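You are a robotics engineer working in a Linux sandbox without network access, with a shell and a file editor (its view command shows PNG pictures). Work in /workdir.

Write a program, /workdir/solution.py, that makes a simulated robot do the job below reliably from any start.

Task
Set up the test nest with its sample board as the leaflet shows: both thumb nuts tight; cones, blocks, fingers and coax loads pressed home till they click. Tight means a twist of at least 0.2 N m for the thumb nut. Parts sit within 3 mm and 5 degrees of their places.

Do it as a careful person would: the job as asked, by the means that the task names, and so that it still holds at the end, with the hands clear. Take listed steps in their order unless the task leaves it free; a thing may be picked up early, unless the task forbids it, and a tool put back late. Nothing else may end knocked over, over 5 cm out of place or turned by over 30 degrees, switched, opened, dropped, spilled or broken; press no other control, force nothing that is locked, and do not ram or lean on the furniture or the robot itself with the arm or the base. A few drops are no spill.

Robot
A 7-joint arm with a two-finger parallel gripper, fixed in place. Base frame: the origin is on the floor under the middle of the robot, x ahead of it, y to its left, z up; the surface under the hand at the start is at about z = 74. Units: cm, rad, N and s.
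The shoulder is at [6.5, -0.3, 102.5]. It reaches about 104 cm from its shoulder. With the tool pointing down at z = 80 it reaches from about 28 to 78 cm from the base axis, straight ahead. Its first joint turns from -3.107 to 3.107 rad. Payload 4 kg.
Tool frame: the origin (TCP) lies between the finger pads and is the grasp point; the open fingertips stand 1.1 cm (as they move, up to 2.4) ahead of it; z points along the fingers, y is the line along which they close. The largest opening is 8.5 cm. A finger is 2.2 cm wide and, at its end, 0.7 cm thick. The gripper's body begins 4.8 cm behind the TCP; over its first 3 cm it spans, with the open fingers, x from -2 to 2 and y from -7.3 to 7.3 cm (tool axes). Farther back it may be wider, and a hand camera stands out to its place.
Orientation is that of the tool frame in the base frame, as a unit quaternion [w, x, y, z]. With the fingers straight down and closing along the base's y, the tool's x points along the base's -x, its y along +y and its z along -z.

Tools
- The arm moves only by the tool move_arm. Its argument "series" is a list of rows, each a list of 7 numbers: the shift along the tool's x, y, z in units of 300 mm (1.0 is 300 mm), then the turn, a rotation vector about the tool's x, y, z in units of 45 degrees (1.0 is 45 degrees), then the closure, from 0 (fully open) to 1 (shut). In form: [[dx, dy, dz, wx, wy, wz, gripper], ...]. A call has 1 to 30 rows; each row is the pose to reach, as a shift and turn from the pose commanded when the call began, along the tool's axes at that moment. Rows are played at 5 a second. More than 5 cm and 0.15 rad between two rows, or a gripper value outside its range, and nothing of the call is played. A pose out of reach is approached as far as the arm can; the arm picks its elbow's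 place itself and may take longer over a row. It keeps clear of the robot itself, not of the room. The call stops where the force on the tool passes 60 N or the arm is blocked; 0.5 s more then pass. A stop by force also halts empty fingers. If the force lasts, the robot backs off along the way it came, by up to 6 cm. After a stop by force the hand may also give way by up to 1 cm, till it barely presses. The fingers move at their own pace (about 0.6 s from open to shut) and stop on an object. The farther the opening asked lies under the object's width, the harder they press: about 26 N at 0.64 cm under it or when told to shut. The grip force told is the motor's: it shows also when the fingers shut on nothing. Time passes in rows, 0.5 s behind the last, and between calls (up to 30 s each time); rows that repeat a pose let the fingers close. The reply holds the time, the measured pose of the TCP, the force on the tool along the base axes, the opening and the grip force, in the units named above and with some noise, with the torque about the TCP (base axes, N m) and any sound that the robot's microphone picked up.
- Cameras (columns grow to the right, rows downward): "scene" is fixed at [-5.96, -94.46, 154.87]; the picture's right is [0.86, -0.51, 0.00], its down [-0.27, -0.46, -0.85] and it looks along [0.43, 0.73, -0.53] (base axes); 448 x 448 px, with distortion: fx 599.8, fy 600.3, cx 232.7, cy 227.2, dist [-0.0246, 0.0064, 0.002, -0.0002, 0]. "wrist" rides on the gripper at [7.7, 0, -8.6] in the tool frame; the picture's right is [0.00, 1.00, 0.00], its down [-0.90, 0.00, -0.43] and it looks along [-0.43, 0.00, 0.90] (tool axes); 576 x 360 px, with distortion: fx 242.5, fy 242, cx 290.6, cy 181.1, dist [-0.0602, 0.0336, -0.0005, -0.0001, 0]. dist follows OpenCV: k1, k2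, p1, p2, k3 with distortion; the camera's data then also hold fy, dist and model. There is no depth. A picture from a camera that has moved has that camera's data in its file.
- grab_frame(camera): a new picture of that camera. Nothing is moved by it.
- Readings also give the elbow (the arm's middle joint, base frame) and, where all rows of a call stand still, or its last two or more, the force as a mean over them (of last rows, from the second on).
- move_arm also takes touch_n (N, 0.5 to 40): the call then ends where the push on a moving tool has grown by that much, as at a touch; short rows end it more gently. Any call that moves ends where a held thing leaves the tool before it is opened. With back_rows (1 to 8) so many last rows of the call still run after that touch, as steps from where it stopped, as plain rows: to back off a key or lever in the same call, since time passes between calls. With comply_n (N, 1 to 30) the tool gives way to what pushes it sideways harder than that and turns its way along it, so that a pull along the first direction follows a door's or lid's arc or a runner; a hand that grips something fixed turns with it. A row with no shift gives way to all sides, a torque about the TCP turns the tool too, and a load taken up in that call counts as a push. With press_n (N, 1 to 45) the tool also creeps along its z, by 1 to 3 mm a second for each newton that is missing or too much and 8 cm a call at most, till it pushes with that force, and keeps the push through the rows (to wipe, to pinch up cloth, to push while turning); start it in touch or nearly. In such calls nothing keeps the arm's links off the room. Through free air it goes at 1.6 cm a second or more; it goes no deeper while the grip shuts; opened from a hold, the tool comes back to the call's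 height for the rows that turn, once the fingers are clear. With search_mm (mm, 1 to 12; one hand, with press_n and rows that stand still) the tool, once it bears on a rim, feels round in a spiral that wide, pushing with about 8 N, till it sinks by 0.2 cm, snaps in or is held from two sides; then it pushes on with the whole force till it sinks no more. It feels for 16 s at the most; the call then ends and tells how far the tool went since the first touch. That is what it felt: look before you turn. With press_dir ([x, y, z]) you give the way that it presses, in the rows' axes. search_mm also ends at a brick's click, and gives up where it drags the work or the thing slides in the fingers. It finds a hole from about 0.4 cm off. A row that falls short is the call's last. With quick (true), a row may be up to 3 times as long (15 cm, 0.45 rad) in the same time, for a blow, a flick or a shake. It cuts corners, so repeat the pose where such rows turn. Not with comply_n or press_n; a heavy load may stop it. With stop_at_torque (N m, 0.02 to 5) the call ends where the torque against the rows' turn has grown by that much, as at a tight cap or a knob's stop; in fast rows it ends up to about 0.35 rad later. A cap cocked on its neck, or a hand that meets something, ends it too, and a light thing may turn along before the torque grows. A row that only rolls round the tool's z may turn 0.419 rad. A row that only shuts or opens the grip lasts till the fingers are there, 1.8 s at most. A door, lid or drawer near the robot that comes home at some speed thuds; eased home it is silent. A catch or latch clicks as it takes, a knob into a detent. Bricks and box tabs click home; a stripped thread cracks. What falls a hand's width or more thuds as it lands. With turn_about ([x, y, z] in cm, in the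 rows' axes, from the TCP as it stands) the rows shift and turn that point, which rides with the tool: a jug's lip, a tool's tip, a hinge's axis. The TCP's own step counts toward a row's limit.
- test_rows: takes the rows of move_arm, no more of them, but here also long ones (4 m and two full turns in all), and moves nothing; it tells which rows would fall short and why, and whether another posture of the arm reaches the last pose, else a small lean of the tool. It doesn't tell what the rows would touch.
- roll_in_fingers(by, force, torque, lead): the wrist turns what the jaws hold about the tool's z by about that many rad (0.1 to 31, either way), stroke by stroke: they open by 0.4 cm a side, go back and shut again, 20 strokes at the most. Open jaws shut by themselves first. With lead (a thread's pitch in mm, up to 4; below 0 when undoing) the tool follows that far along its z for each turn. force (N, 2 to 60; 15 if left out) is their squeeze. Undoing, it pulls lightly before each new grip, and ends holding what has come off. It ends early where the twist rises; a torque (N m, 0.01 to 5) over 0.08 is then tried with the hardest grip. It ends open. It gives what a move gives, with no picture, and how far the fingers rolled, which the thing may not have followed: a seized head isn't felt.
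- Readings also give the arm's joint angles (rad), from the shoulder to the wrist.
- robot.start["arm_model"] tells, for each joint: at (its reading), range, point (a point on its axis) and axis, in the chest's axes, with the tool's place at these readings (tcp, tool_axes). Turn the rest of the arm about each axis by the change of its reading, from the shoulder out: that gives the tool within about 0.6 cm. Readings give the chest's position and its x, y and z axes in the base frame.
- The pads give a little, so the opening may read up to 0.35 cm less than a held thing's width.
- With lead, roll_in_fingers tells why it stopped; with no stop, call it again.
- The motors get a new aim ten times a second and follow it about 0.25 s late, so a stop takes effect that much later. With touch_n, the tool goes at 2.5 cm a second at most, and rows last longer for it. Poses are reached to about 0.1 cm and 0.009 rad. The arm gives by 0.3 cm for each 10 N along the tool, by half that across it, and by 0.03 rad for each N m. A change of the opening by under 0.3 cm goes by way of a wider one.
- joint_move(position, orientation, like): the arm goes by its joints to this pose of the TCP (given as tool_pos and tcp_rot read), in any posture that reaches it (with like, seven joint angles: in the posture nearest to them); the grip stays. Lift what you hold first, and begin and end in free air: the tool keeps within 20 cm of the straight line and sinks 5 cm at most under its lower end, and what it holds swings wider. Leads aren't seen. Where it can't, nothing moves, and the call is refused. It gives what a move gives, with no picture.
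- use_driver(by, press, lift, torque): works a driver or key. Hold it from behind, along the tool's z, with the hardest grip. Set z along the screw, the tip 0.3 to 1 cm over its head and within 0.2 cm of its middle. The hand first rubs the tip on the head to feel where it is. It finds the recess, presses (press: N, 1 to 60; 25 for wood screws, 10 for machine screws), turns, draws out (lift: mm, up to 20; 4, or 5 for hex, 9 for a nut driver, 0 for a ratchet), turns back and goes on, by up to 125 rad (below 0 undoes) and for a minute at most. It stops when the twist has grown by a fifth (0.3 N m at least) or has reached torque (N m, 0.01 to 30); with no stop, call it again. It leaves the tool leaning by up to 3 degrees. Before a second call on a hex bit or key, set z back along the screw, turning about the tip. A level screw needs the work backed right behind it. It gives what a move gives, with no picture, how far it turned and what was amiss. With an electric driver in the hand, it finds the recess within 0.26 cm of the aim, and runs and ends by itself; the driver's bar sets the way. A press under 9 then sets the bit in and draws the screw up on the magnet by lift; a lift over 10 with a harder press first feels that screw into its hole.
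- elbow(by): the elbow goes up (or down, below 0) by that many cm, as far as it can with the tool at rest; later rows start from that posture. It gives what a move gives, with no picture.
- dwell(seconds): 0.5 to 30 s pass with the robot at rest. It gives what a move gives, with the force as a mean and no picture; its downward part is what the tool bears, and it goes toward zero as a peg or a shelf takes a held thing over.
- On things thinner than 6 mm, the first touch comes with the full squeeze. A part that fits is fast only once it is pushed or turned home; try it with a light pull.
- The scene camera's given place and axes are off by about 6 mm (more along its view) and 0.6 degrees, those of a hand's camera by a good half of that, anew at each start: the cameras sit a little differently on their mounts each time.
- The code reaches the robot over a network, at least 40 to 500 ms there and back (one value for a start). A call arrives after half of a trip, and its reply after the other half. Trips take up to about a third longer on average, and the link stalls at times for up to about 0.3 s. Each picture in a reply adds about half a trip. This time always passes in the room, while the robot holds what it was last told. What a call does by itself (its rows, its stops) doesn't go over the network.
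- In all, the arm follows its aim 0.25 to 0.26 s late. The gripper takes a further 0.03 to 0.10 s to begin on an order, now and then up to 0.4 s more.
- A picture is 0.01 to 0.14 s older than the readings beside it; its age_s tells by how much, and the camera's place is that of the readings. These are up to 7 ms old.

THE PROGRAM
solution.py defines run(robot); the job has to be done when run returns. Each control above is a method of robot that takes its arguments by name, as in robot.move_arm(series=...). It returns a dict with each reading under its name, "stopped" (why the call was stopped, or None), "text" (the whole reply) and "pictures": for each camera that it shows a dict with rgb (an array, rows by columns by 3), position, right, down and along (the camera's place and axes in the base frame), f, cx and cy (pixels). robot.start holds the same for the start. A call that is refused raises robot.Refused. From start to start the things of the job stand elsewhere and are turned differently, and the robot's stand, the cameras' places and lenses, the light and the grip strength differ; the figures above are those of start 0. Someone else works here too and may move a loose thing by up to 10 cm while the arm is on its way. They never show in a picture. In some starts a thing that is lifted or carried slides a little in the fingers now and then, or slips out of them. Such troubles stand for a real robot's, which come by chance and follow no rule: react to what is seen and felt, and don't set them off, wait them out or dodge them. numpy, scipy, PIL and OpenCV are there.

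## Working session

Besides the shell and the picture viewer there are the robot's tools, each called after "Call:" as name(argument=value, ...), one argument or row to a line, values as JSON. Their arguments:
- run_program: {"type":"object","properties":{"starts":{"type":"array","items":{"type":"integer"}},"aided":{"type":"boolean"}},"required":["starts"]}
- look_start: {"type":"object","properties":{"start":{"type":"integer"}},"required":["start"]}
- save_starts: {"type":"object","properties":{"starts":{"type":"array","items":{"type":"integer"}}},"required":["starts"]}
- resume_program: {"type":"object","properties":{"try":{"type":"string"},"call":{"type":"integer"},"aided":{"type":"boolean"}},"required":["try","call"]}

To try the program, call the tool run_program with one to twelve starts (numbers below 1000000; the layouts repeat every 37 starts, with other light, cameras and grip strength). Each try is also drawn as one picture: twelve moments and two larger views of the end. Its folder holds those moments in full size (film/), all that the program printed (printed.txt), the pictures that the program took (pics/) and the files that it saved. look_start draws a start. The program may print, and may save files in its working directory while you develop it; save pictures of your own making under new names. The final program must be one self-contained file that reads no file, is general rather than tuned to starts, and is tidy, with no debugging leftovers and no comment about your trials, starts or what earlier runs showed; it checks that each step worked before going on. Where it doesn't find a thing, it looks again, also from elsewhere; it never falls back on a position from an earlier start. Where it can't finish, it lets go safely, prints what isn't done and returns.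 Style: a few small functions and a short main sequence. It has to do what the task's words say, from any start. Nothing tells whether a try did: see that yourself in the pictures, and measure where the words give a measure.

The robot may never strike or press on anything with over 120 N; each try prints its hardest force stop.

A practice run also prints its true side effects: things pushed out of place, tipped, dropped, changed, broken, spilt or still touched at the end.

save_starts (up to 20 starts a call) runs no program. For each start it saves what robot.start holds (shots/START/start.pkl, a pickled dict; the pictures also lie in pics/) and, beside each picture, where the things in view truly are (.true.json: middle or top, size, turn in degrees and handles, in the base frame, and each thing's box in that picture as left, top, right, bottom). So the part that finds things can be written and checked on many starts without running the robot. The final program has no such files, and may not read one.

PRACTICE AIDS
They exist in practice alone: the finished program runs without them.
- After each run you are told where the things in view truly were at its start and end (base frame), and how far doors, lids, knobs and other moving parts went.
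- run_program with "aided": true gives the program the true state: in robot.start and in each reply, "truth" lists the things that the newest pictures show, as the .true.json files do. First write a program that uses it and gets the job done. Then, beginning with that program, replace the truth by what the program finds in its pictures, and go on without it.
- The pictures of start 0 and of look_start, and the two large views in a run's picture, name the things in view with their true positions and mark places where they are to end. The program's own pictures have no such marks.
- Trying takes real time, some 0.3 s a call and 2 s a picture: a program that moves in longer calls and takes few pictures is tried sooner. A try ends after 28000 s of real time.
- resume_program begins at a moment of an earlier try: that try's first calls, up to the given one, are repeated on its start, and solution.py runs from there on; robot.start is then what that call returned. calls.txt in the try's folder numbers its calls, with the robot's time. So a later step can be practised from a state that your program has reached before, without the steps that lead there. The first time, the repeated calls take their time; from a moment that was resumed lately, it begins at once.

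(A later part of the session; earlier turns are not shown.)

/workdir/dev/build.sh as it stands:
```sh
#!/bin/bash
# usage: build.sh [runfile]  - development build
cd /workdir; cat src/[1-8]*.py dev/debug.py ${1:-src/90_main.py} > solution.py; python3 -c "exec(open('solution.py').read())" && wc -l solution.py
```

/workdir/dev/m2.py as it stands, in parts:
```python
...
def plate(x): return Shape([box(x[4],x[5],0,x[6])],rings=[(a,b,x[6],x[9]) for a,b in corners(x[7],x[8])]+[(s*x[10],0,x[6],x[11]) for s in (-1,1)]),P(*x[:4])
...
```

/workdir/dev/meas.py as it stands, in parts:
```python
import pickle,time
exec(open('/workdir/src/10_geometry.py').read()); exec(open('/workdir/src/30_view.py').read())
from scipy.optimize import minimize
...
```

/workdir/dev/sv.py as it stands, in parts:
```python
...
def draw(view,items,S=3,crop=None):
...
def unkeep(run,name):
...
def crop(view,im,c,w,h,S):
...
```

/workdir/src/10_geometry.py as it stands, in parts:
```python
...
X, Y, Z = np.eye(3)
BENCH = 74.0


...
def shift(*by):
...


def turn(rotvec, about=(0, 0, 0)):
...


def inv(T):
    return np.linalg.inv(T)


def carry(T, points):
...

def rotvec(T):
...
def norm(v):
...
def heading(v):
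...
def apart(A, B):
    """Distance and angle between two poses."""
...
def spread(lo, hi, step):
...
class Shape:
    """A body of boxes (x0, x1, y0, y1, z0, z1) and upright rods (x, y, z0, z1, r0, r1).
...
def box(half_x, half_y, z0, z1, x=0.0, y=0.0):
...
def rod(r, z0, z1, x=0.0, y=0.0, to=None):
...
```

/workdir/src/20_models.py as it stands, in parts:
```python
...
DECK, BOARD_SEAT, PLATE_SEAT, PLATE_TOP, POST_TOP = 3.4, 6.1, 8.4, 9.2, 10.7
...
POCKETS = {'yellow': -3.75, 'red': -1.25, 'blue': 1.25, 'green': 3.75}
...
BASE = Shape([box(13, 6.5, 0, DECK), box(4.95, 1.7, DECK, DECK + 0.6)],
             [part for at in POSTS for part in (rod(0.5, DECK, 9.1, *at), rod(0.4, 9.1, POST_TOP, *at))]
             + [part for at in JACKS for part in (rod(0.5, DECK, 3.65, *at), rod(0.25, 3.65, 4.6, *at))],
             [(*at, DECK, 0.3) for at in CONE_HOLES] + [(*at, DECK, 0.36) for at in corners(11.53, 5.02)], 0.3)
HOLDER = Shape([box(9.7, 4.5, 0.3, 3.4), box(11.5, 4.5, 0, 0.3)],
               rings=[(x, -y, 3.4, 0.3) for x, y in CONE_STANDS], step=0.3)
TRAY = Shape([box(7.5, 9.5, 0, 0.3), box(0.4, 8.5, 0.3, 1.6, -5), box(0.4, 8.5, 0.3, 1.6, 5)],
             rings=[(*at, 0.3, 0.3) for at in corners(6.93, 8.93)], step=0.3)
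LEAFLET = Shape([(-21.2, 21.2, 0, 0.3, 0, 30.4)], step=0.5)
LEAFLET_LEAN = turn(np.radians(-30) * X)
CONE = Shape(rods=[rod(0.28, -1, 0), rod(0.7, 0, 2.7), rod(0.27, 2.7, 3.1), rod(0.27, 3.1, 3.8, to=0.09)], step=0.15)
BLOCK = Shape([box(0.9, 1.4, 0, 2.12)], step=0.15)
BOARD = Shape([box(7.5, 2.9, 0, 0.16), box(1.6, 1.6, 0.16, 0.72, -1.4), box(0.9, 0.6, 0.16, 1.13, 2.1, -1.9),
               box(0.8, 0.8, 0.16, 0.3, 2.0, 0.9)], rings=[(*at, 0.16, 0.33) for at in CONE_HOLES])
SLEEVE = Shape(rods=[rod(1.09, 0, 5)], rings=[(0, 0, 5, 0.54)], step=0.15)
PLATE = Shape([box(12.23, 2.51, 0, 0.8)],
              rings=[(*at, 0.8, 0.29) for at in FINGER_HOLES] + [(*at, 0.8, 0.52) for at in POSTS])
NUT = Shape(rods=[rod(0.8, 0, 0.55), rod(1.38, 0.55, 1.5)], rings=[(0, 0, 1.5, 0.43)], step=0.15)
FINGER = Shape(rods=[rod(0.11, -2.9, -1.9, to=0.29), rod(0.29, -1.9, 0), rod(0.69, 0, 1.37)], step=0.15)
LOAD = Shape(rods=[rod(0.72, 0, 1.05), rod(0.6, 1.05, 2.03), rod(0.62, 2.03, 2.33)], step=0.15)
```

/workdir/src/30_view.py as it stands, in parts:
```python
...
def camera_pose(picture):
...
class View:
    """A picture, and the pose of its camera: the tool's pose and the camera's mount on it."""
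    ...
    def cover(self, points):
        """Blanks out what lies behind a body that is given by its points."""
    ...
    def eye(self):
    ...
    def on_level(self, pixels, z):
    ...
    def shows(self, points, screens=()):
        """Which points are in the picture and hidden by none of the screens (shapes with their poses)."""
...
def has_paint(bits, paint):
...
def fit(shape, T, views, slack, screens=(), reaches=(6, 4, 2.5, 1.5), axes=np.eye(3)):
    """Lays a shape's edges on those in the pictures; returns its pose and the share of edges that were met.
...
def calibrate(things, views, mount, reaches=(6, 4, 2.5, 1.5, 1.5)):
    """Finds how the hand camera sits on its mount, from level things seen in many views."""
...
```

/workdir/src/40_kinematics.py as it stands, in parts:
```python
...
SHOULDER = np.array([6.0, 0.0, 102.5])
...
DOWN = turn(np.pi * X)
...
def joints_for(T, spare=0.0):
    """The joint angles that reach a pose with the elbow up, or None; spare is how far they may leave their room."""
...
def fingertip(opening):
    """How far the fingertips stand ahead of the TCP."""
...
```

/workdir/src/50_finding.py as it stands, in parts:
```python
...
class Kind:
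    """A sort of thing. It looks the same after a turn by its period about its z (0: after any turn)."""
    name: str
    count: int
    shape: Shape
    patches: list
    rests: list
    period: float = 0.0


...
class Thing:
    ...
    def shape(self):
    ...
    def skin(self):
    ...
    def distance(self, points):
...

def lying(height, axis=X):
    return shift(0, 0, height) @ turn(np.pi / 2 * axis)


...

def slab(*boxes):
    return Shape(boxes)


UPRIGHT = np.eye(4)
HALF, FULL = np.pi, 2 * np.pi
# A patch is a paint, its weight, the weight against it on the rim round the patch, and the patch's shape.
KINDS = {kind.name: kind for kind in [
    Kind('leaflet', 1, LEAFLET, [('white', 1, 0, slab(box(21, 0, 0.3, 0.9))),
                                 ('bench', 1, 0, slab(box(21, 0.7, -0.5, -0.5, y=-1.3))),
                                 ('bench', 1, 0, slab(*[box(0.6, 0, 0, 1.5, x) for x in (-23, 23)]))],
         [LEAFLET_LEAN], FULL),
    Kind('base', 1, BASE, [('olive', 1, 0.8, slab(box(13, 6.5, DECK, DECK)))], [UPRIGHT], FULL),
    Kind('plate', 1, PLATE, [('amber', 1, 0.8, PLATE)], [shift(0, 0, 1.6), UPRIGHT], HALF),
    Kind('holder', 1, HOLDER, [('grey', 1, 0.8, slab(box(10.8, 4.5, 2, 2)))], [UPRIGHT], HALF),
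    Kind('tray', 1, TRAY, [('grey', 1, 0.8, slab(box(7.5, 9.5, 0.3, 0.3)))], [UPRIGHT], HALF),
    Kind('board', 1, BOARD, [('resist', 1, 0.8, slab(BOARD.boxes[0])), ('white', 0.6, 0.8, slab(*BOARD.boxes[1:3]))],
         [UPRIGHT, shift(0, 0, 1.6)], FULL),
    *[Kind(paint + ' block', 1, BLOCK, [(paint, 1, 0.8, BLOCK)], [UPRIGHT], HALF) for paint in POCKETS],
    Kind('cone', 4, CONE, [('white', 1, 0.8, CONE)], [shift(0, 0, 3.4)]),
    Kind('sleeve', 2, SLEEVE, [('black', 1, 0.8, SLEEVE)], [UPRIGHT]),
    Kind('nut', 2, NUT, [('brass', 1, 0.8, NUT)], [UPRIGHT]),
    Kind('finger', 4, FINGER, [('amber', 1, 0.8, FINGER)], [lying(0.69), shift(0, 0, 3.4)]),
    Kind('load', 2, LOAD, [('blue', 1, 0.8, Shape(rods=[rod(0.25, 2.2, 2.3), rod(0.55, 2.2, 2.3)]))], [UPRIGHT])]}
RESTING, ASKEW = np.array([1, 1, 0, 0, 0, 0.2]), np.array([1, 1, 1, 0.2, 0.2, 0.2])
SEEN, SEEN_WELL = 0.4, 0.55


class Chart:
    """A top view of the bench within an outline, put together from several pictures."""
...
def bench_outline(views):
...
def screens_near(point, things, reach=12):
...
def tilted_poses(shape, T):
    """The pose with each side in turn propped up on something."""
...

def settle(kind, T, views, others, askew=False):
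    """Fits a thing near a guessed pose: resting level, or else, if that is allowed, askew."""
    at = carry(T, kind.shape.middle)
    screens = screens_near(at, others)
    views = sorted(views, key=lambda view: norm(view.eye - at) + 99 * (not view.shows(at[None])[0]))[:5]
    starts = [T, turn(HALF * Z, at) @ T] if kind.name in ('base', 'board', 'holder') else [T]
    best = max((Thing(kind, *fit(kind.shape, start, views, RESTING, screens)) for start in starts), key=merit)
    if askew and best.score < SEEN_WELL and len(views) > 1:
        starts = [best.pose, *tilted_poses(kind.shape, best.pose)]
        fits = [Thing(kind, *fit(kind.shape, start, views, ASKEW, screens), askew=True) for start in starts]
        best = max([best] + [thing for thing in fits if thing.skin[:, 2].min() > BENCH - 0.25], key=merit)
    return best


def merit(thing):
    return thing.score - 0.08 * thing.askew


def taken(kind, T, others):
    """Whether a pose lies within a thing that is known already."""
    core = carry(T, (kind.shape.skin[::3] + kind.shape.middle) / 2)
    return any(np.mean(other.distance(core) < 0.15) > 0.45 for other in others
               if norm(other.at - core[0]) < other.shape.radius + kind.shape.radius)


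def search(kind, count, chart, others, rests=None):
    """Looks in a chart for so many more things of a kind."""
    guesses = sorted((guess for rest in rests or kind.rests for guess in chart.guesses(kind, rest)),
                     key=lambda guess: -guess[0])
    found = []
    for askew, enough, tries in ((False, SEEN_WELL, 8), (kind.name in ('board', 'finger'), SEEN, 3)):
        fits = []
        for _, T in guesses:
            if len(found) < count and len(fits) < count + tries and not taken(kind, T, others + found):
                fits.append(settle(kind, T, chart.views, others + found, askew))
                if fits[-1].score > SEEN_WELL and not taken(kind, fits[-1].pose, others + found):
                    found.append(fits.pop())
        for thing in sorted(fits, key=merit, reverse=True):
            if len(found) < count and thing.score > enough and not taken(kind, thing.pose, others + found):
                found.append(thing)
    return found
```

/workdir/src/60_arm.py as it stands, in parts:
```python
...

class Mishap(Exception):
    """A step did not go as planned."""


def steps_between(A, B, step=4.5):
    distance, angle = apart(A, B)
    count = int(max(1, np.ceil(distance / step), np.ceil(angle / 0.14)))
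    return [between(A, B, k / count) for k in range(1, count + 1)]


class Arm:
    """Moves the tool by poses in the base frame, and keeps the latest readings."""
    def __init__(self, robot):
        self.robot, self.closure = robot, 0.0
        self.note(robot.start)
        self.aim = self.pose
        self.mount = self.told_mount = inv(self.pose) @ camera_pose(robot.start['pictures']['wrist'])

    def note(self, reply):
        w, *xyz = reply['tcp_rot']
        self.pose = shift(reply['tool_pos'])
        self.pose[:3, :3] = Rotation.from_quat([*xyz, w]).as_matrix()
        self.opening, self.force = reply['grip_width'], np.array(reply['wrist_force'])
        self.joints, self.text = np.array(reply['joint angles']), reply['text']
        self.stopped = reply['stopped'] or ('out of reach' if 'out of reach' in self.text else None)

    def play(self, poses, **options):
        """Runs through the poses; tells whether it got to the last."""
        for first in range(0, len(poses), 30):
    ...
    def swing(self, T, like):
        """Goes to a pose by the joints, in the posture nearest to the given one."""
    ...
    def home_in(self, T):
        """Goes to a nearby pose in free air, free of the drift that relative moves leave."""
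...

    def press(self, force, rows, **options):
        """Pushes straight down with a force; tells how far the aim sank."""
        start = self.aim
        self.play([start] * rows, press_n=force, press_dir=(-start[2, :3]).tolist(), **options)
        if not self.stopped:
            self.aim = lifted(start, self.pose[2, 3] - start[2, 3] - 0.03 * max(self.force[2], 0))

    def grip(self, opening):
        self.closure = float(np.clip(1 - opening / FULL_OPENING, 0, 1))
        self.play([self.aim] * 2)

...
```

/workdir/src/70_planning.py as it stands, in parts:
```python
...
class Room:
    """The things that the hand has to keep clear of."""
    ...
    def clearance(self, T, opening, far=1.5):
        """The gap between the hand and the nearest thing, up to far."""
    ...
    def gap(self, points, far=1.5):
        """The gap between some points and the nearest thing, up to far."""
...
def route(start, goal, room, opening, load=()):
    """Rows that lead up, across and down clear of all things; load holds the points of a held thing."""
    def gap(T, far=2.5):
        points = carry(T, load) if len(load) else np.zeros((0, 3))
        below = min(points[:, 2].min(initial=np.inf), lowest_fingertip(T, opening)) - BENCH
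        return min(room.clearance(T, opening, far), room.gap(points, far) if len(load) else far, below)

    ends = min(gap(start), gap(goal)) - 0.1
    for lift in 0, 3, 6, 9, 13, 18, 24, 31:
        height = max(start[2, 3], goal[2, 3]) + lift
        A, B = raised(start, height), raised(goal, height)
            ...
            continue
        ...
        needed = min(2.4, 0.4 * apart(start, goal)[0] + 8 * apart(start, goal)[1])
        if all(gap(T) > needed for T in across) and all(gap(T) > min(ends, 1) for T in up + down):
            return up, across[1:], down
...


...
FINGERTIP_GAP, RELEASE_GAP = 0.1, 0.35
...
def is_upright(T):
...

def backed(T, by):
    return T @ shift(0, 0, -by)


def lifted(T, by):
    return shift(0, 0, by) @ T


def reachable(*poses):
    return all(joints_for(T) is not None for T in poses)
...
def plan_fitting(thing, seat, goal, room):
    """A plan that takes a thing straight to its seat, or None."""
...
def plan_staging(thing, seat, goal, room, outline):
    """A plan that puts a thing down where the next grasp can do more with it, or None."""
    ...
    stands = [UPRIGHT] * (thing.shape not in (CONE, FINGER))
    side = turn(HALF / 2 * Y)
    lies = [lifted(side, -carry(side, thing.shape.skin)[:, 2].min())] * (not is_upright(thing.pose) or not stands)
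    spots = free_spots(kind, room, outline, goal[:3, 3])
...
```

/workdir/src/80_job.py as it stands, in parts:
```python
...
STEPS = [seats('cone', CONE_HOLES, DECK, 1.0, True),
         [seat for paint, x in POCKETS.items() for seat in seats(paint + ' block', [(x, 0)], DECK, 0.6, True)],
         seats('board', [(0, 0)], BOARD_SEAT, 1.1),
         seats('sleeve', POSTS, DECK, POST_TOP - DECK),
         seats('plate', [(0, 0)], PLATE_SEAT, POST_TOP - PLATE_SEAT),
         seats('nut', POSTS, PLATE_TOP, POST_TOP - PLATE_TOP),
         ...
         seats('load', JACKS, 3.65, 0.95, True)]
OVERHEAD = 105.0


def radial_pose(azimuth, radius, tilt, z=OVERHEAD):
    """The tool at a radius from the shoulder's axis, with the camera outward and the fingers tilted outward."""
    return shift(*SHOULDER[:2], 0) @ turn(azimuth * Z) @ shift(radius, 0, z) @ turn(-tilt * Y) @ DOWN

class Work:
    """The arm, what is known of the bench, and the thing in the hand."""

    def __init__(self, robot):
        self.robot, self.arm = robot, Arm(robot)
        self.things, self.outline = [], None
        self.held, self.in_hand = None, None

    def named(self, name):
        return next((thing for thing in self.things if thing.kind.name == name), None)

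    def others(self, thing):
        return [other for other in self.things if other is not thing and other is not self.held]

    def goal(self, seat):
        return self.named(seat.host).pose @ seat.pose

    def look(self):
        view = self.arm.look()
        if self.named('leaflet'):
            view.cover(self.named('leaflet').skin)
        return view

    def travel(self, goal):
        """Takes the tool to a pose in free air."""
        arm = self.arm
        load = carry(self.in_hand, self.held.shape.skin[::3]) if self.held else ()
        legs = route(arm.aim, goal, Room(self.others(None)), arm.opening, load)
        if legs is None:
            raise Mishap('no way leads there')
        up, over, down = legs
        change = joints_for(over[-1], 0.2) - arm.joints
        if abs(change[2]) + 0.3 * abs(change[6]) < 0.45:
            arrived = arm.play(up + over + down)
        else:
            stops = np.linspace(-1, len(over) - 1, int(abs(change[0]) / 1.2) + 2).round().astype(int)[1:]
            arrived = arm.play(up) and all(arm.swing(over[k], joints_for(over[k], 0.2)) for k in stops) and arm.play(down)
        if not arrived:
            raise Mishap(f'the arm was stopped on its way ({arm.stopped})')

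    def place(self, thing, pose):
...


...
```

View /workdir/v/a.png

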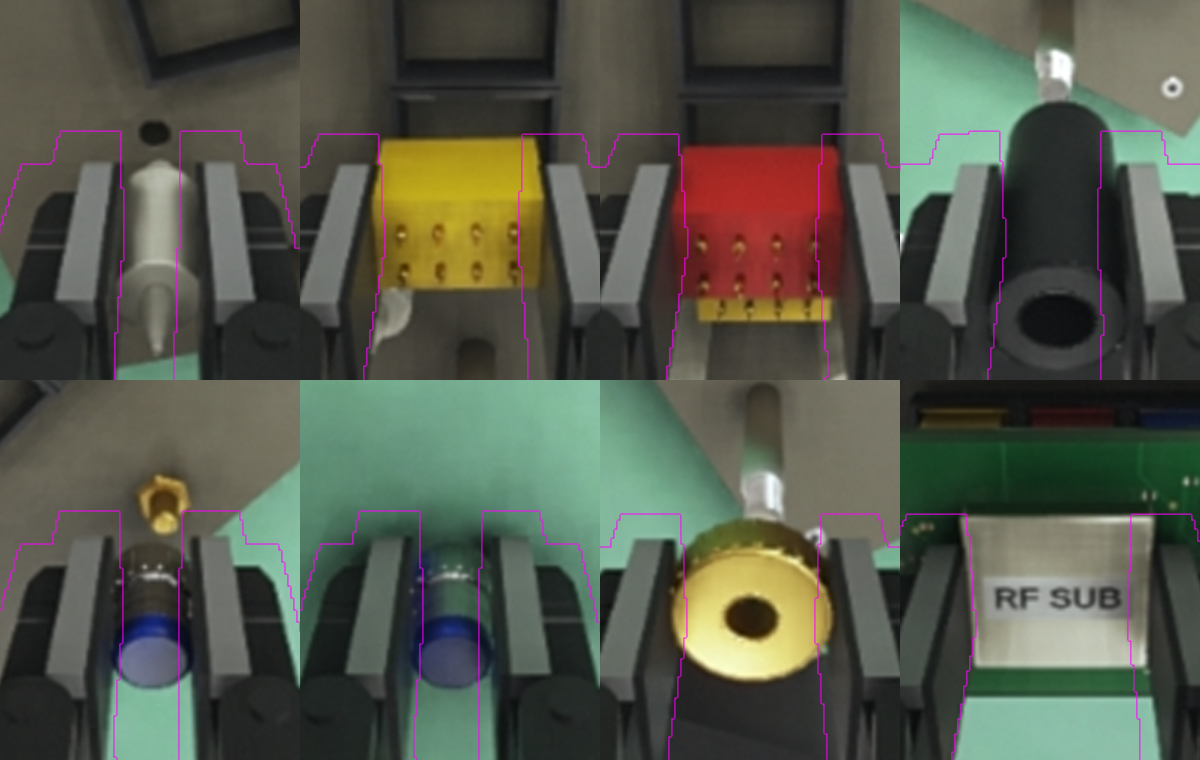

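```bash
cd /workdir && python3 - <<'E'
p='src/50_finding.py'; s=open(p).read()
a=s.index('def lying('); b=s.index('RESTING, ASKEW =')
s=s[:a]+'''def slab(*boxes):
    return Shape(boxes)


def resting(shape, attitude):
    return lifted(attitude, -carry(attitude, shape.skin)[:, 2].min())


UPRIGHT, ON_SIDE, ON_END, UPSIDE_DOWN = np.eye(4), turn(HALF / 2 * Y), turn(HALF / 2 * X), turn(HALF * X)
ON_BENCH, ON_RAILS, IN_HOLDER = (UPRIGHT, 0), (UPRIGHT, 1.6), (UPRIGHT, 3.4)
KINDS = {kind.name: kind for kind in [
    Kind('leaflet', 1, LEAFLET, [('white', 1, 0, slab(box(21, 0, 0.3, 0.9))),
                                 ('bench', 1, 0, slab(box(21, 0.7, -0.5, -0.5, y=-1.3))),
                                 ('bench', 1, 0, slab(*[box(0.6, 0, 0, 1.5, x) for x in (-23, 23)]))],
         [(LEAFLET_LEAN, 0)], FULL),
    Kind('base', 1, BASE, [('olive', 1, 0.8, slab(box(13, 6.5, DECK, DECK)))], [ON_BENCH], FULL),
    Kind('plate', 1, PLATE, [('amber', 1, 0.8, PLATE)], [ON_RAILS, ON_BENCH], HALF),
    Kind('holder', 1, HOLDER, [('grey', 1, 0.8, slab(box(10.8, 4.5, 2, 2)))], [ON_BENCH], HALF),
    Kind('tray', 1, TRAY, [('grey', 1, 0.8, slab(box(7.5, 9.5, 0.3, 0.3)))], [ON_BENCH], HALF),
    Kind('board', 1, BOARD, [('resist', 1, 0.8, slab(BOARD.boxes[0])), ('white', 0.6, 0.8, slab(*BOARD.boxes[1:3]))],
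         [ON_BENCH, ON_RAILS], FULL),
    *[Kind(paint + ' block', 1, BLOCK, [(paint, 1, 0.8, BLOCK)], [ON_BENCH], HALF) for paint in POCKETS],
    Kind('cone', 4, CONE, [('white', 1, 0.8, CONE)], [IN_HOLDER]),
    Kind('sleeve', 2, SLEEVE, [('black', 1, 0.8, SLEEVE)], [ON_BENCH]),
    Kind('nut', 2, NUT, [('brass', 1, 0.8, NUT)], [ON_BENCH]),
    Kind('finger', 4, FINGER, [('amber', 1, 0.8, FINGER)], [(resting(FINGER, ON_SIDE), 0), IN_HOLDER]),
    Kind('load', 2, LOAD, [('blue', 1, 0.8, Shape(rods=[rod(0.25, 2.2, 2.3), rod(0.55, 2.2, 2.3)]))], [ON_BENCH])]}
'''+s[b:]
s=s.replace('''    """A sort of thing. It looks the same after a turn by its period about its z (0: after any turn)."""''',
'''    """A sort of thing. It looks the same after a turn by its period about its z (0: after any turn).

    A patch is a paint, its weight, the weight against it on the rim round the patch, and the patch's shape.
    A rest is a pose in which the thing is laid out, and the level over the bench that bears it.
    """''')
a=s.index('def settle(')
s=s[:a]+'''def settle(kind, T, views, others, askew=False):
    """Fits a thing near a guessed pose: resting level, or else, if that is allowed, askew."""
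    at = carry(T, kind.shape.middle)
    screens = screens_near(at, others)
    views = sorted(views, key=lambda view: norm(view.eye - at) + 99 * (not view.shows(at[None])[0]))[:5]
    yaws = {BASE: (0, HALF), BOARD: (0, HALF), HOLDER: (0, HALF), BLOCK: np.arange(4) * HALF / 4}.get(kind.shape, [0])
    best = max((Thing(kind, *fit(kind.shape, turn(yaw * Z, at) @ T, views, RESTING, screens)) for yaw in yaws), key=merit)
    if askew and best.score < SEEN_WELL and len(views) > 1:
        starts = [best.pose, *tilted_poses(kind.shape, best.pose)]
        fits = [Thing(kind, *fit(kind.shape, start, views, ASKEW, screens), askew=True) for start in starts]
        best = max([best] + [thing for thing in fits if thing.skin[:, 2].min() > BENCH - 0.25], key=merit)
    return best


def merit(thing):
    return thing.score - 0.08 * thing.askew


def taken(kind, T, others):
    """Whether a pose lies within a thing that is known already."""
    core = carry(T, (kind.shape.skin[::3] + kind.shape.middle) / 2)
    return any(np.mean(other.distance(core) < 0.15) > 0.45 for other in others
               if norm(other.at - core[0]) < other.shape.radius + kind.shape.radius)


def floors(things):
    """The level faces that could bear a small part: each a thing, its first box, and the height over the bench."""
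    return [(thing, thing.shape.boxes[0], thing.pose[2, 3] + thing.shape.boxes[0, 2, 1] - BENCH) for thing in things
            if thing.shape in (BASE, HOLDER, TRAY, BOARD, PLATE) and not thing.askew]


def borne(point, level, things):
    """Whether there is a floor at a level under a point."""
    levels = [height for thing, face, height in floors(things)
              if (np.abs(carry(inv(thing.pose), point)[:2]) < face[:2, 1] + 0.3).all()]
    return any(abs(height - level) < 0.15 for height in levels or [0])


def guesses_for(kind, chart, others, fallen):
    """Poses that a thing may have, the likeliest first; one that has fallen may lie any way up on any floor."""
    rests = [(rest, level, level > 2) for rest, level in kind.rests]
    if fallen:
        attitudes = {CONE: [ON_SIDE], SLEEVE: [UPRIGHT, ON_SIDE], FINGER: [ON_SIDE, UPSIDE_DOWN],
                     BLOCK: [UPRIGHT, ON_SIDE, ON_END, UPSIDE_DOWN], NUT: [UPRIGHT, ON_SIDE, UPSIDE_DOWN],
                     LOAD: [UPRIGHT, ON_SIDE, UPSIDE_DOWN]}.get(kind.shape, [UPRIGHT])
        levels = {0, *(round(height, 1) for _, _, height in floors(others))}
        rests += [(resting(kind.shape, attitude), level, True) for attitude in attitudes for level in levels]
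    guesses = [(worth, T) for rest, level, on_floor in rests for worth, T in chart.guesses(kind, lifted(rest, level))
               if not on_floor or borne(carry(T, kind.shape.middle), level, others)]
    return [T for _, T in sorted(guesses, key=lambda guess: -guess[0]) if not taken(kind, T, others)]


def search(kind, count, chart, others, fallen=False):
    """Looks in a chart for so many more things of a kind."""
    guesses = guesses_for(kind, chart, others, fallen)
    places = np.array([carry(T, kind.shape.middle)[:2] for T in guesses])
    found = []
    for askew, enough, tries in ((False, SEEN_WELL, 8), (fallen or kind.shape in (BOARD, FINGER), SEEN, 3)):
        fits, tried = [], np.zeros(len(guesses), bool)
        for k, T in enumerate(guesses):
            if len(found) < count and len(fits) < count + tries and not tried[k] and not taken(kind, T, found):
                rivals = np.flatnonzero(~tried & (norm(places - places[k]) < 1.5))
                tried[rivals] = True
                fits.append(max((settle(kind, guesses[j], chart.views, others + found, askew) for j in rivals[:6]),
                                key=merit))
                if fits[-1].score > SEEN_WELL and not taken(kind, fits[-1].pose, others + found):
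                    found.append(fits.pop())
        for thing in sorted(fits, key=merit, reverse=True):
            if len(found) < count and thing.score > enough and not taken(kind, thing.pose, others + found):
                found.append(thing)
    return found
'''
open(p,'w').write(s)

p='src/10_geometry.py'; s=open(p).read()
s=s.replace("BENCH = 74.0\n","HALF, FULL = np.pi, 2 * np.pi\nBENCH = 74.0\n")
s=s.replace("def inv(T):","""def backed(T, by):
    return T @ shift(0, 0, -by)


def lifted(T, by):
    return shift(0, 0, by) @ T


def inv(T):""")
open(p,'w').write(s)

p='src/70_planning.py'; s=open(p).read()
s=s.replace('''def backed(T, by):
    return T @ shift(0, 0, -by)


def lifted(T, by):
    return shift(0, 0, by) @ T


''','')
s=s.replace('''    side = turn(HALF / 2 * Y)
    lies = [lifted(side, -carry(side, thing.shape.skin)[:, 2].min())] * (not is_upright(thing.pose) or not stands)''',
'''    lies = [resting(thing.shape, ON_SIDE)] * (not is_upright(thing.pose) or not stands)''')
s=s.replace('''        return min(room.clearance(T, opening, far), room.gap(points, far) if len(load) else far, below)
''','''        return min(room.clearance(T, opening, far), room.gap(points, far) if len(load) else far, below - headroom)
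''').replace('''    def gap(T, far=2.5):''','''    def gap(T, headroom=0.0, far=2.5):''').replace('''        if all(gap(T) > needed for T in across) and''','''        headroom = 3.5 * (apart(start, goal)[0] > 12)
        if all(gap(T, headroom) > needed for T in across) and''')
open(p,'w').write(s)

p='src/60_arm.py'; s=open(p).read()
s=s.replace("self.robot, self.closure = robot, 0.0","self.robot, self.closure, self.clicks = robot, 0.0, 0")
s=s.replace("""'out of reach' in self.text else None)
""","""'out of reach' in self.text else None)
        self.clicks += 'snap' in self.text
        trace(self)
""")
a=s.index("    def press("); b=s.index("    def grip(")
s=s[:a]+'''    def press(self, force, seconds, **options):
        """Creeps straight down, or up, till the tool pushes with a force."""
        start = self.aim
        if self.play([start] * round(5 * seconds), press_n=force, press_dir=(-start[2, :3]).tolist(), **options):
            self.aim = lifted(start, self.pose[2, 3] - start[2, 3] - GIVE * max(self.force[2], 0))

    def retreat(self, by):
        """Draws the tool back along itself, as far as it can go."""
        self.line(backed(self.aim, by), 1.0)
        self.aim = self.pose

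'''+s[b:]
s=s.replace('''class Mishap(Exception):''','''GIVE = 0.03  # cm for each N along the tool


class Mishap(Exception):''')
open(p,'w').write(s)

p='src/80_job.py'; s=open(p).read()
a=s.index('class Work:')
s=s[:a]+'''class Work:
    """The arm, what is known of the bench, and the thing in the hand."""

    def __init__(self, robot):
        self.arm, self.azimuths = Arm(robot), bench_azimuths(robot.start['pictures']['scene'])
        self.things, self.outline = [], None
        self.held, self.plan = None, None

    def named(self, name):
        return next((thing for thing in self.things if thing.kind.name == name), None)

    def others(self, thing=None):
        return [other for other in self.things if other is not thing and other is not self.held]

    def lacking(self, kind):
        return kind.count - sum(thing.kind is kind for thing in self.things)

    def goal(self, seat):
        return self.named(seat.host).pose @ seat.pose

    def look(self):
        view = self.arm.look()
        if self.named('leaflet'):
            view.cover(self.named('leaflet').skin)
        return view

    def travel(self, goal):
        """Takes the tool to a pose in free air."""
        arm = self.arm
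        load = carry(inv(self.plan.grasp), self.held.shape.skin[::3]) if self.held else ()
        legs = route(arm.aim, goal, Room(self.others()), arm.opening, load)
        if legs is None:
            raise Mishap('no way leads there')
        up, over, down = legs
        change = joints_for(over[-1], 0.2) - arm.joints
        if abs(change[2]) + 0.3 * abs(change[6]) < 0.45:
            arrived = arm.play(up + over + down)
        else:
            stops = np.linspace(-1, len(over) - 1, int(abs(change[0]) / 1.2) + 2).round().astype(int)[1:]
            arrived = (arm.play(up) and all(arm.swing(over[k], joints_for(over[k], 0.2)) for k in stops)
                       and arm.play(down))
        if not arrived:
            raise Mishap(f'the arm was stopped on its way ({arm.stopped})')

    def place(self, thing, pose):
        """Notes a thing's new pose; the parts that are fitted go with the base."""
        move = pose @ inv(thing.pose)
        for other in self.things:
            if other is thing or (other.done and thing.shape is BASE):
                other.pose = move @ other.pose


def bench_azimuths(picture):
    """The range of directions from the shoulder in which the scene camera shows the bench."""
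    scene = View(picture, camera_pose(picture))
    pixels = np.argwhere(has_paint(scene.paints, 'bench'))[::7, ::-1]
    points = scene.on_level(pixels, BENCH) - SHOULDER
    return np.percentile(heading(points[norm(points[:, :2]) < 90].T), [1.5, 98.5])


def overview(work, arcs):
    """Pictures of the whole bench from arcs overhead, each given by its radius, tilt and step."""
    arm = work.arm
    ends = sorted(work.azimuths, key=lambda end: abs(end - heading(arm.pose[:3, 3] - SHOULDER)))
    poses = []
    for radius, tilt, step in arcs:
        poses += [radial_pose(azimuth, radius, tilt) for azimuth in spread(*ends, step)]
        ends.reverse()
    if work.things:
        work.travel(poses[0])
    else:
        arm.line(lifted(arm.aim, max(0, OVERHEAD - arm.aim[2, 3])))
        arm.swing(poses[0], joints_for(poses[0], 0.2))
    views = []
    for pose in poses:
        arm.line(pose)
        views.append(work.look())
    return views


def views_round(work, point, distance, sides, count=3):
    """Pictures of a point from some of the given sides, each a yaw (0 has the camera outward) and a tilt."""
    views = []
    for yaw, tilt in sides:
        attitude = turn((heading(point - SHOULDER) + yaw) * Z) @ turn(-tilt * Y) @ DOWN
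        camera = attitude @ work.arm.mount
        pose = shift(point - distance * camera[:3, 2] - camera[:3, 3]) @ attitude
        if len(views) < count and reachable(pose) and Room(work.others()).clearance(pose, work.arm.opening, 6) > 5:
            work.travel(pose)
            views.append(work.look())
    return views


def find_all(work, views, fallen=False):
    """Adds the things that the pictures show and that are not yet known."""
    charts = Chart(views, work.outline, 0.6), Chart(views, work.outline)
    for kind in KINDS.values():
        if work.lacking(kind):
            work.things += search(kind, work.lacking(kind), charts[int(kind.shape.radius < 9)], work.others(), fallen)
            for view in views if kind.shape is LEAFLET and work.named('leaflet') else ():
                view.cover(work.named('leaflet').skin)


def survey(work):
    """Finds the things on the bench, and sets the hand camera right by the nest's base."""
    arm, kind, views = work.arm, KINDS['base'], []
    for arcs in ARCS:
        views += overview(work, arcs)
        work.outline = bench_outline(views)
        if not work.things:
            guesses = guesses_for(kind, Chart(views, work.outline, 0.6), [], False)
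            base = max((settle(kind, T, views, []) for T in guesses[:2]), key=merit)
            arm.mount = calibrate([base], views, arm.mount)
            work.things = [settle(kind, base.pose, views, [])]
            work.things += search(KINDS['leaflet'], 1, Chart(views, work.outline, 0.6), work.things)
            views += views_round(work, base.at, 27, ALL_ROUND, 6)
            arm.mount = calibrate(work.things[:1], views, arm.mount)
            for view in views if work.named('leaflet') else ():
                view.cover(work.named('leaflet').skin)
        find_all(work, views)
        log('survey', len(views), arm.mount[:3, 3], min((round(t.score, 2), t.kind.name) for t in work.things), [k.name for k in KINDS.values() if work.lacking(k)], time.process_time())
        keep('survey', views, work.things)
        if not any(map(work.lacking, KINDS.values())):
            return


def seek(work, kind, near, others):
    """Looks for a thing of a kind round a place, then all over the bench; gives it, or None."""
    looks = [lambda: views_round(work, near, 28, FROM_ABOVE)] * (near is not None)
    views = []
    for look in looks + [lambda arcs=arcs: overview(work, arcs) for arcs in ARCS]:
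        fresh = look()
        for view in fresh if work.held else ():
            view.cover(carry(view.tool @ inv(work.plan.grasp), work.held.shape.skin))
        views += fresh
        found = search(kind, 1, Chart(views, work.outline), others, True) if views else []
        log('  seek', kind.name, len(views), [(t.score, t.at, t.pose[2, 2], t.askew) for t in found])
        keep('seek', views, work.things + found)
        if found:
            return found[0]
    return None


def find_again(work, thing, near):
    """Notes where a thing has got to; one that is nowhere to be seen is struck off."""
    others = [other for other in work.others(thing) if not (other.done and thing.shape is BASE)]
    found = seek(work, thing.kind, near, others)
    if found:
        work.place(thing, found.pose)
        thing.askew = found.askew
    else:
        work.things.remove(thing)
'''
s=s.replace("OVERHEAD = 105.0\n","""OVERHEAD = 105.0
ARCS = [((40, 0.38, 0.5), (60, 0.4, 0.38)), ((52, 0.15, 0.4), (66, 0.55, 0.3))]
ALL_ROUND = [(-2.4, 0), (-1.2, 0.25), (0, 0), (1.2, 0.25), (2.4, 0), (0, 0.6)]
FROM_ABOVE = [(0, 0.35), (-1.1, 0.2), (1.1, 0.2), (0, 0.8), (-0.5, 0.6), (0.5, 0.6), (0, 0), (0, 1.1)]
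""")
open(p,'w').write(s)
E
cat > src/85_handling.py <<'E'


# ---------------------------------------------------------------- taking a part and putting it down

def confirm(work, thing, views, enough=SEEN):
    """Fits a thing anew in close pictures; tells whether it is still where it was."""
    slack = ASKEW if len(views) > 1 else RESTING
    screens = screens_near(thing.at, work.others(thing))
    screens += [(work.held.shape, views[0].tool @ inv(work.plan.grasp))] if work.held else []
    pose, score = fit(thing.shape, thing.pose, views, slack, screens)
    log('  see', thing.kind.name, len(views), score, carry(pose, thing.shape.middle) - thing.at, apart(pose, thing.pose)[1] * 57.3)
    keep('see', views, work.things)
    if score > SEEN:
        work.place(thing, pose)
    return score > enough


def close_in(work, thing, plan):
    """Brings the open fingers round a thing, looking at it on the way; tells whether the plan still holds."""
    arm, planned = work.arm, thing.pose
    hold = inv(planned) @ plan.source @ plan.grasp
    arm.grip(plan.opening + 2)
    views = views_round(work, thing.at, 22, FROM_ABOVE[1:], 2) if thing.askew or thing.shape is BOARD else []
    work.travel(backed(planned @ hold, 6))
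    if not confirm(work, thing, [work.look(), *views]):
        find_again(work, thing, thing.at)
        return False
    if apart(planned @ hold, thing.pose @ hold)[0] > 0.8 or apart(planned, thing.pose)[1] > 0.15:
        return False
    arm.grip(plan.opening)
    arm.home_in(backed(thing.pose @ hold, 4.5))
    if not arm.line(backed(thing.pose @ hold, 0.4), 0.5, touch_n=4):
        raise Mishap(f'the hand met something on its way to the {thing.kind.name}')
    if not confirm(work, thing, [work.look()], 0.15):
        arm.retreat(6)
        return False
    arm.home_in(thing.pose @ hold)
    plan.source = thing.pose @ inv(planned) @ plan.source
    return True


def take(work, thing, plan):
    """Grips a thing and lifts it; tells whether it was there."""
    arm = work.arm
    if not close_in(work, thing, plan):
        return False
    arm.grip(0)
    plan.grasp = plan.grasp @ shift((inv(plan.source @ plan.grasp) @ arm.pose)[:3, 3] * (1, 0, 1))
    work.held, work.plan = thing, plan
    log('  gripped', arm.opening, plan.width, (inv(plan.source @ plan.grasp) @ arm.pose)[:3, 3], arm.force)
    if abs(arm.opening - plan.width) > 0.4:
        let_go(work)
        return False
    if not arm.line(lifted(arm.aim, 2), 0.7):
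        raise Mishap(f'the {thing.kind.name} was not lifted ({arm.stopped})')
    return True


def let_go(work):
    """Opens the fingers a little and draws them back."""
    arm = work.arm
    work.held.pose = arm.pose @ inv(work.plan.grasp)
    arm.grip(max(work.plan.width, arm.opening) + 2 * RELEASE_GAP)
    work.held = None
    arm.retreat(3)


def check_hold(work, view):
    """Sees how the held thing sits in the fingers, and corrects the grasp if it has slid."""
    thing, plan = work.held, work.plan
    expected = view.tool @ inv(plan.grasp)
    slack = np.array([0.3, 0.05, 0.3, 0.01, 0.1, 0.01])
    seen, score = fit(thing.shape, expected, [view], slack, axes=view.tool[:3, :3])
    slide = norm(carry(seen, thing.shape.skin) - carry(expected, thing.shape.skin)).max()
    log('  hold', score, slide, (carry(seen, thing.shape.middle) - carry(expected, thing.shape.middle)) @ view.tool[:3, :3], rotvec(seen @ inv(expected)) @ view.tool[:3, :3] * 57.3, work.arm.opening)
    keep('hold', [view], [Thing(thing.kind, expected), Thing(thing.kind, seen)])
    if slide > 0.3 and score > 0.3:
        plan.grasp = inv(seen) @ view.tool


def put_down(work, target):
    """Lowers the held thing till the bench bears it, and lets go."""
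    arm, thing = work.arm, work.held
    work.travel(lifted(target @ work.plan.grasp, work.plan.short + 2))
    check_hold(work, work.look())
    arm.home_in(lifted(target @ work.plan.grasp, work.plan.short + 0.7))
    arm.press(3, 2)
    log('  put', arm.pose[:3, 3] - (target @ work.plan.grasp)[:3, 3], arm.force)
    let_go(work)
    thing.pose, thing.askew = target, False


def loose(work, kind):
    """The things of a kind that are not yet fitted; if none is known, one is looked for."""
    if not any(thing.kind is kind and not thing.done for thing in work.things):
        found = seek(work, kind, None, work.others())
        if not found:
            raise Hopeless(f'no {kind.name} is to be seen')
        work.things.append(found)
    return [thing for thing in work.things if thing.kind is kind and not thing.done]


def fetch(work, seat):
    """Takes a part for a seat, or else moves one to where it can be taken."""
    goal, things = work.goal(seat), loose(work, seat.kind)
    direct = [(thing, plan_fitting(thing, seat, goal, Room(work.others(thing)))) for thing in things]
    direct = [(thing, plan) for thing, plan in direct if plan]
    if direct:
        thing, plan = min(direct, key=lambda pair: pair[1].cost)
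        log(seat.kind.name, 'direct', plan.cost, plan.short, 'pitch', np.degrees(np.arccos(-plan.grasp[2, 2])), clock(work.arm), time.process_time())
        take(work, thing, plan)
        return
    for thing in things:
        plan = plan_staging(thing, seat, goal, Room(work.others(thing)), work.outline)
        if plan:
            log(seat.kind.name, 'staging', plan.cost, plan.short, clock(work.arm), time.process_time())
            if take(work, thing, plan):
                put_down(work, plan.target)
            return
    raise Hopeless(f'there is no way to take the {seat.kind.name}')


# ---------------------------------------------------------------- fitting a part

def line_up(work, seat):
    """Holds the part just over its seat; gives the pose that the part is to have."""
    arm, plan, host = work.arm, work.plan, work.named(seat.host)
    target = inv(host.pose) @ plan.target
    work.travel(lifted(plan.target @ plan.grasp, seat.stroke + 1.5))
    view = work.look()
    check_hold(work, view)
    if not confirm(work, host, [view]):
        find_again(work, work.named('base'), host.at)
        plan.target = host.pose @ target
        raise Mishap('the nest has been moved')
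    plan.target = host.pose @ target
    if not arm.home_in(lifted(plan.target @ plan.grasp, seat.stroke + 0.3)):
        raise Mishap(f'the arm was stopped over the nest ({arm.stopped})')


def proud(work):
    """How far the held part stands above its seat."""
    return work.arm.pose[2, 3] - (work.plan.target @ work.plan.grasp)[2, 3]


def state(work, label):
    arm = work.arm
    log('  ' + label, arm.pose[:3, 3] - (work.plan.target @ work.plan.grasp)[:3, 3], arm.force, arm.opening, sounds(arm))


def enter(work, seat):
    """Lowers the part into its seat with a light push, feeling for the hole if it bears on the rim."""
    arm = work.arm
    arm.press(5, min(6, 1.2 + seat.stroke / 1.4))
    state(work, 'bear')
    if proud(work) > seat.stroke - 0.25:
        arm.press(8, 1.6, search_mm=5)
        state(work, 'search')
    if arm.opening < work.plan.width - 0.5 or proud(work) > seat.stroke - 0.25:
        raise Mishap(f'the {seat.kind.name} did not go in')


def press_till_click(work, clicks):
    """Pushes harder and harder till a click is heard, then eases off; tells whether it came."""
    arm = work.arm
    for force in 20, 32, 44:
        if arm.clicks == clicks:
            arm.press(force, 1.6)
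            state(work, f'press {force}')
    arm.press(2, 1.2)
    return arm.clicks > clicks


def push_on_top(work, thing, seat, clicks):
    """Pushes a part home with the shut fingertips; tells whether it went home."""
    arm, plan = work.arm, work.plan
    top = carry(plan.target, TOPS[thing.shape]) + fingertip(0) * Z
    poses = [shift(top) @ turn((heading(plan.target[:, 0] if thing.kind.period else work.named('base').pose[:, 0]) + yaw) * Z) @ DOWN
             for yaw in np.arange(4) * HALF / 2]
    T = min((T for T in poses if reachable(T, lifted(T, 3))), key=lambda T: abs(joints_for(T)[6] - arm.joints[6]))
    arm.grip(0)
    work.travel(lifted(T, 3))
    keep('top', [work.look()], work.things)
    arm.home_in(lifted(T, 2))
    arm.press(5, 2.6)
    log('  top', arm.pose[:3, 3] - T[:3, 3], arm.force)
    home = press_till_click(work, clicks) if seat.clicks else arm.pose[2, 3] - T[2, 3] < 0.2
    log('  top', arm.pose[:3, 3] - T[:3, 3], arm.force, home)
    arm.retreat(3)
    return home


TOPS = {CONE: (0, 0, 3.8), BLOCK: (0, 0, 2.12), BOARD: (-1.4, 0, 0.72), PLATE: (0, 0, 0.8), FINGER: (0, 0, 1.37),
        LOAD: (0, 0, 2.33)}


def tighten(work):
    """Runs the nut down its post and tightens it; tells whether it is tight on the plate."""
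    arm = work.arm
    for _ in range(7):
        arm.note(arm.robot.roll_in_fingers(by=31, force=20, torque=NUT_TORQUE, lead=NUT_PITCH))
        arm.aim = arm.pose
        state(work, 'roll')
        if arm.stopped:
            break
    keep('nut', [work.look()], work.things)
    return proud(work) < 0.3


NUT_TORQUE, NUT_PITCH = 0.35, 1.25


def fit_part(work, seat):
    """Fits the held part into its seat."""
    arm, thing, clicks = work.arm, work.held, work.arm.clicks
    line_up(work, seat)
    enter(work, seat)
    if thing.shape is NUT:
        home = tighten(work)
        arm.opening = min(arm.opening, work.plan.width + 0.5)
    elif seat.clicks:
        home = work.plan.short == 0 and press_till_click(work, clicks)
    else:
        home = abs(proud(work)) < 0.2 or thing.shape is SLEEVE
    let_go(work)
    thing.pose, thing.askew = work.plan.target, False
    thing.done = home or (thing.shape in TOPS and push_on_top(work, thing, seat, clicks))
    if not thing.done:
        find_again(work, thing, thing.at)
        raise Mishap(f'the {seat.kind.name} did not go home')


def recover(work):
    """Draws the hand clear after a mishap, and looks for a part that it has lost."""
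    arm, thing = work.arm, work.held
    arm.aim = arm.pose
    if thing:
        arm.grip(0)
    if thing and arm.opening < 0.4:
        let_go(work)
        find_again(work, thing, np.r_[thing.at[:2], BENCH])
    elif thing:
        arm.line(lifted(arm.aim, 2))
    else:
        arm.retreat(4)


def fill(work, seat):
    """Gets a part into a seat, trying again after mishaps."""
    for _ in range(10):
        try:
            if not work.held:
                fetch(work, seat)
            if work.held:
                return fit_part(work, seat)
        except (Mishap, work.arm.robot.Refused) as mishap:
            log('MISHAP', mishap, clock(work.arm), work.arm.pose[:3, 3], work.arm.opening)
            keep('mishap', [work.look()], work.things)
            recover(work)
    raise Hopeless(f'the {seat.kind.name} could not be fitted')
E
cat > src/90_main.py <<'E'


def run(robot):
    import traceback
    work = Work(robot)
    todo = list(itertools.chain(*STEPS))
    try:
        survey(work)
        while todo:
            fill(work, todo[0])
            todo.pop(0)
        keep('end', views_round(work, work.named('base').at, 25, FROM_ABOVE), work.things)
    except Exception as e:
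        log(''.join(traceback.format_exception(e)[-3:]))
    summary(work, todo)
E
python3 - <<'E'
p='/workdir/src/60_arm.py'; s=open(p).read()
s=s.replace('''def steps_between''','''class Hopeless(Exception):
    """A step cannot be done."""


def steps_between''',1)
open(p,'w').write(s)
E
cat > dev/debug.py <<'E'


import pickle, time, os
np.set_printoptions(precision=2, suppress=True, linewidth=250)
_LOG, _N = [], [0, 0]
def log(*a):
    line = ' '.join(str('%.2f' % x if isinstance(x, (float, np.floating)) else x) for x in a)
    _LOG.append(line); open('log.txt', 'a').write(line + '\n')
def keep(name, views, things):
    _N[0] += 1; log('  [%03d_%s]' % (_N[0], name))
    pickle.dump(dict(views=[{k: v for k, v in view.__dict__.items() if k not in ('tones', 'paints')} for view in views],
                     things=[(t.kind.name, t.pose, t.score, t.askew, t.done) for t in things]), open('%03d_%s.pkl' % (_N[0], name), 'wb'))
def sounds(arm):
    return [line[:110] for line in arm.text.split('\n') if not line.startswith(('time', 'tool_pos', 'tcp_rot', 'wrist_f', 'moment', 'grip', 'joint', 'elbow', 'chest', 'mean f'))]
def clock(arm): return 't=' + arm.text.split('\n')[0].split()[-1]
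def trace(arm):
    open('trace.txt', 'a').write(' | '.join(l for l in arm.text.split('\n') if not l.startswith(('chest', 'elbow', 'joints allow'))) + '\n')
def summary(work, todo):
    bad = [l[:70] for l in _LOG if l.startswith(('MISHAP', '  File', 'Hopeless'))]
    print('left', len(todo), todo[0].kind.name if todo else '', 'cpu', round(time.process_time()), 'seeks', sum('seek ' in l for l in _LOG), len(bad), bad[:3], _LOG[-1][-150:] if todo else '')
E
dev/build.sh && cat > dev/t14.py <<'E'
exec(open('/workdir/dev/sv.py').read())
for run in sys.argv[1:]:
    views,things=unkeep(run,'survey')
    class W(Work):
        def __init__(s): s.things=things[:2]; s.held=None; s.outline=bench_outline(views[:-5])
    w=W(); t0=time.time(); find_all(w,views)
    print(run,round(time.time()-t0),[k.name for k in KINDS.values() if w.lacking(k)],sorted((round(t.score,2),t.kind.name) for t in w.things)[:4])
E
python3 dev/t14.py 014_start7 014_start37 014_start2
```

```text
1522 solution.py
014_start7 17 [] [(0.46, 'leaflet'), (0.55, 'load'), (0.55, 'tray'), (0.58, 'holder')]
014_start37 22 ['tray'] [(0.49, 'load'), (0.5, 'holder'), (0.52, 'leaflet'), (0.52, 'nut')]
014_start2 26 ['sleeve'] [(0.51, 'leaflet'), (0.52, 'finger'), (0.52, 'holder'), (0.55, 'tray')]
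```

```bash
cd /workdir && cat > dev/t12.py <<'E'
exec(open('/workdir/dev/sv.py').read())
ims=[]
for run,name in (('014_start37','tray'),('014_start2','sleeve')):
    views,things=unkeep(run,'survey')
    outline=bench_outline(views[:-5])
    kind=KINDS[name]; ch=Chart(views,outline,0.6 if name=='tray' else .4); oth=[t for t in things if t.kind is not kind]
    G=guesses_for(kind,ch,oth,False); R=[]
    for T in G[:6]:
        t=settle(kind,T,views,oth); print(name,T[:3,3],round(t.score,2),t.pose[:3,3]); R.append(t)
    print([t.at for t in things if t.kind is kind])
    tr=json.load(open(f'shots/{int(run[9:])%37}/pics/000_scene.true.json')); tr=tr if isinstance(tr,list) else tr['things']
    S=[t['centre'] for t in tr if name in t['name']]; print(S)
    if S: at=max(map(np.array,S),key=lambda c:min(norm(c-t.at) for t in things if t.kind is kind)); t=min(R,key=lambda t:norm(t.at-at))
    else: t=max(R,key=merit); at=t.at
    vs=sorted([v for v in views if v.shows(at[None])[0]],key=lambda v:norm(v.eye-at))[:4]
    ims.append(np.hstack([crop(v,draw(v,[(t.shape,t.pose)]*(i%2),2),at,300,300,2) for i,v in enumerate((vs*4)[:4])]))
cv2.imwrite('v/a.png',np.vstack(ims))
E
python3 dev/t12.py
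```

```text
tray [ 44.  -20.4  74. ] 0.33 [ 43.83 -20.4   74.  ]
tray [99.2 -2.4 74. ] 0.02 [98.75 -1.95 74.  ]
tray [99.8 -2.4 74. ] 0.06 [100.49  -1.46  74.  ]
tray [ 39.2 -20.4  74. ] 0.26 [ 39.52 -20.32  74.  ]
tray [ 39.8 -18.   74. ] 0.16 [ 39.73 -18.46  74.  ]
tray [34.4 36.6 74. ] 0.13 [34.31 36.52 74.  ]
[]
[]
sleeve [46.2 17.6 74. ] 0.73 [46.41 17.37 74.  ]
sleeve [54.6 34.8 74. ] 0.24 [54.69 34.72 74.  ]
sleeve [47.4 24.8 74. ] 0.17 [47.45 24.72 74.  ]
sleeve [ 50.2 -18.8  74. ] 0.21 [ 50.28 -18.77  74.  ]
sleeve [45.8 46.4 74. ] 0.13 [45.75 46.18 74.  ]
sleeve [103.  -10.8  74. ] 0.0 [103.  -10.8  74. ]
[array([46.41, 17.37, 76.5 ]), array([54.8 , 34.21, 76.48])]
[[54.9, 34.1, 76.5], [46.5, 17.3, 76.5]]
```

View /workdir/v/a.png

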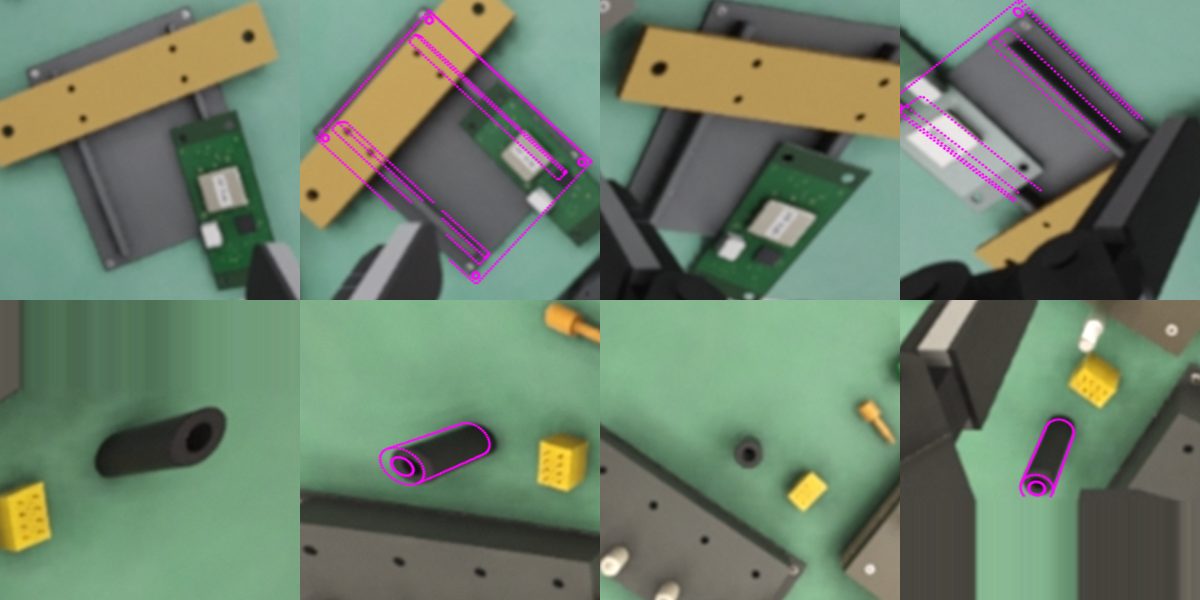

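```bash
cd /workdir && python3 - <<'E'
p='src/50_finding.py'; s=open(p).read()
tray=s[s.index("    Kind('tray'"):s.index("    Kind('board'")]
s=s.replace(tray,'').replace("    *[Kind(paint + ' block'",tray+"    *[Kind(paint + ' block'")
s=s.replace('''    best = max((Thing(kind, *fit(kind.shape, turn(yaw * Z, at) @ T, views, RESTING, screens)) for yaw in yaws), key=merit)
''','''    starts = [turn(yaw * Z, at) @ T for yaw in yaws]
    best = max((Thing(kind, *fit(kind.shape, start, views, RESTING, screens)) for start in starts), key=merit)
    if best.score < SEEN_WELL:
        best = max(best, Thing(kind, *fit(kind.shape, best.pose, views, RESTING, screens, WIDE_REACHES)), key=merit)
''')
s=s.replace("SEEN, SEEN_WELL = 0.4, 0.55\n","SEEN, SEEN_WELL = 0.4, 0.55\nWIDE_REACHES = (12, 9, 6, 4, 2.5, 1.5)\n")
s=s.replace("(fallen or kind.shape in (BOARD, FINGER), SEEN, 3)):","(fallen or kind.shape in (BOARD, FINGER), SEEN - 0.1 * kind.fixed, 3)):") if False else s
open(p,'w').write(s)
E
python3 dev/t14.py 014_start7 014_start37 014_start2; dev/build.sh
```

```text
014_start7 30 [] [(0.46, 'leaflet'), (0.55, 'load'), (0.55, 'tray'), (0.58, 'holder')]
014_start37 31 [] [(0.49, 'load'), (0.5, 'holder'), (0.52, 'leaflet'), (0.52, 'nut')]
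014_start2 39 [] [(0.51, 'leaflet'), (0.52, 'finger'), (0.52, 'holder'), (0.55, 'tray')]
1526 solution.py
```

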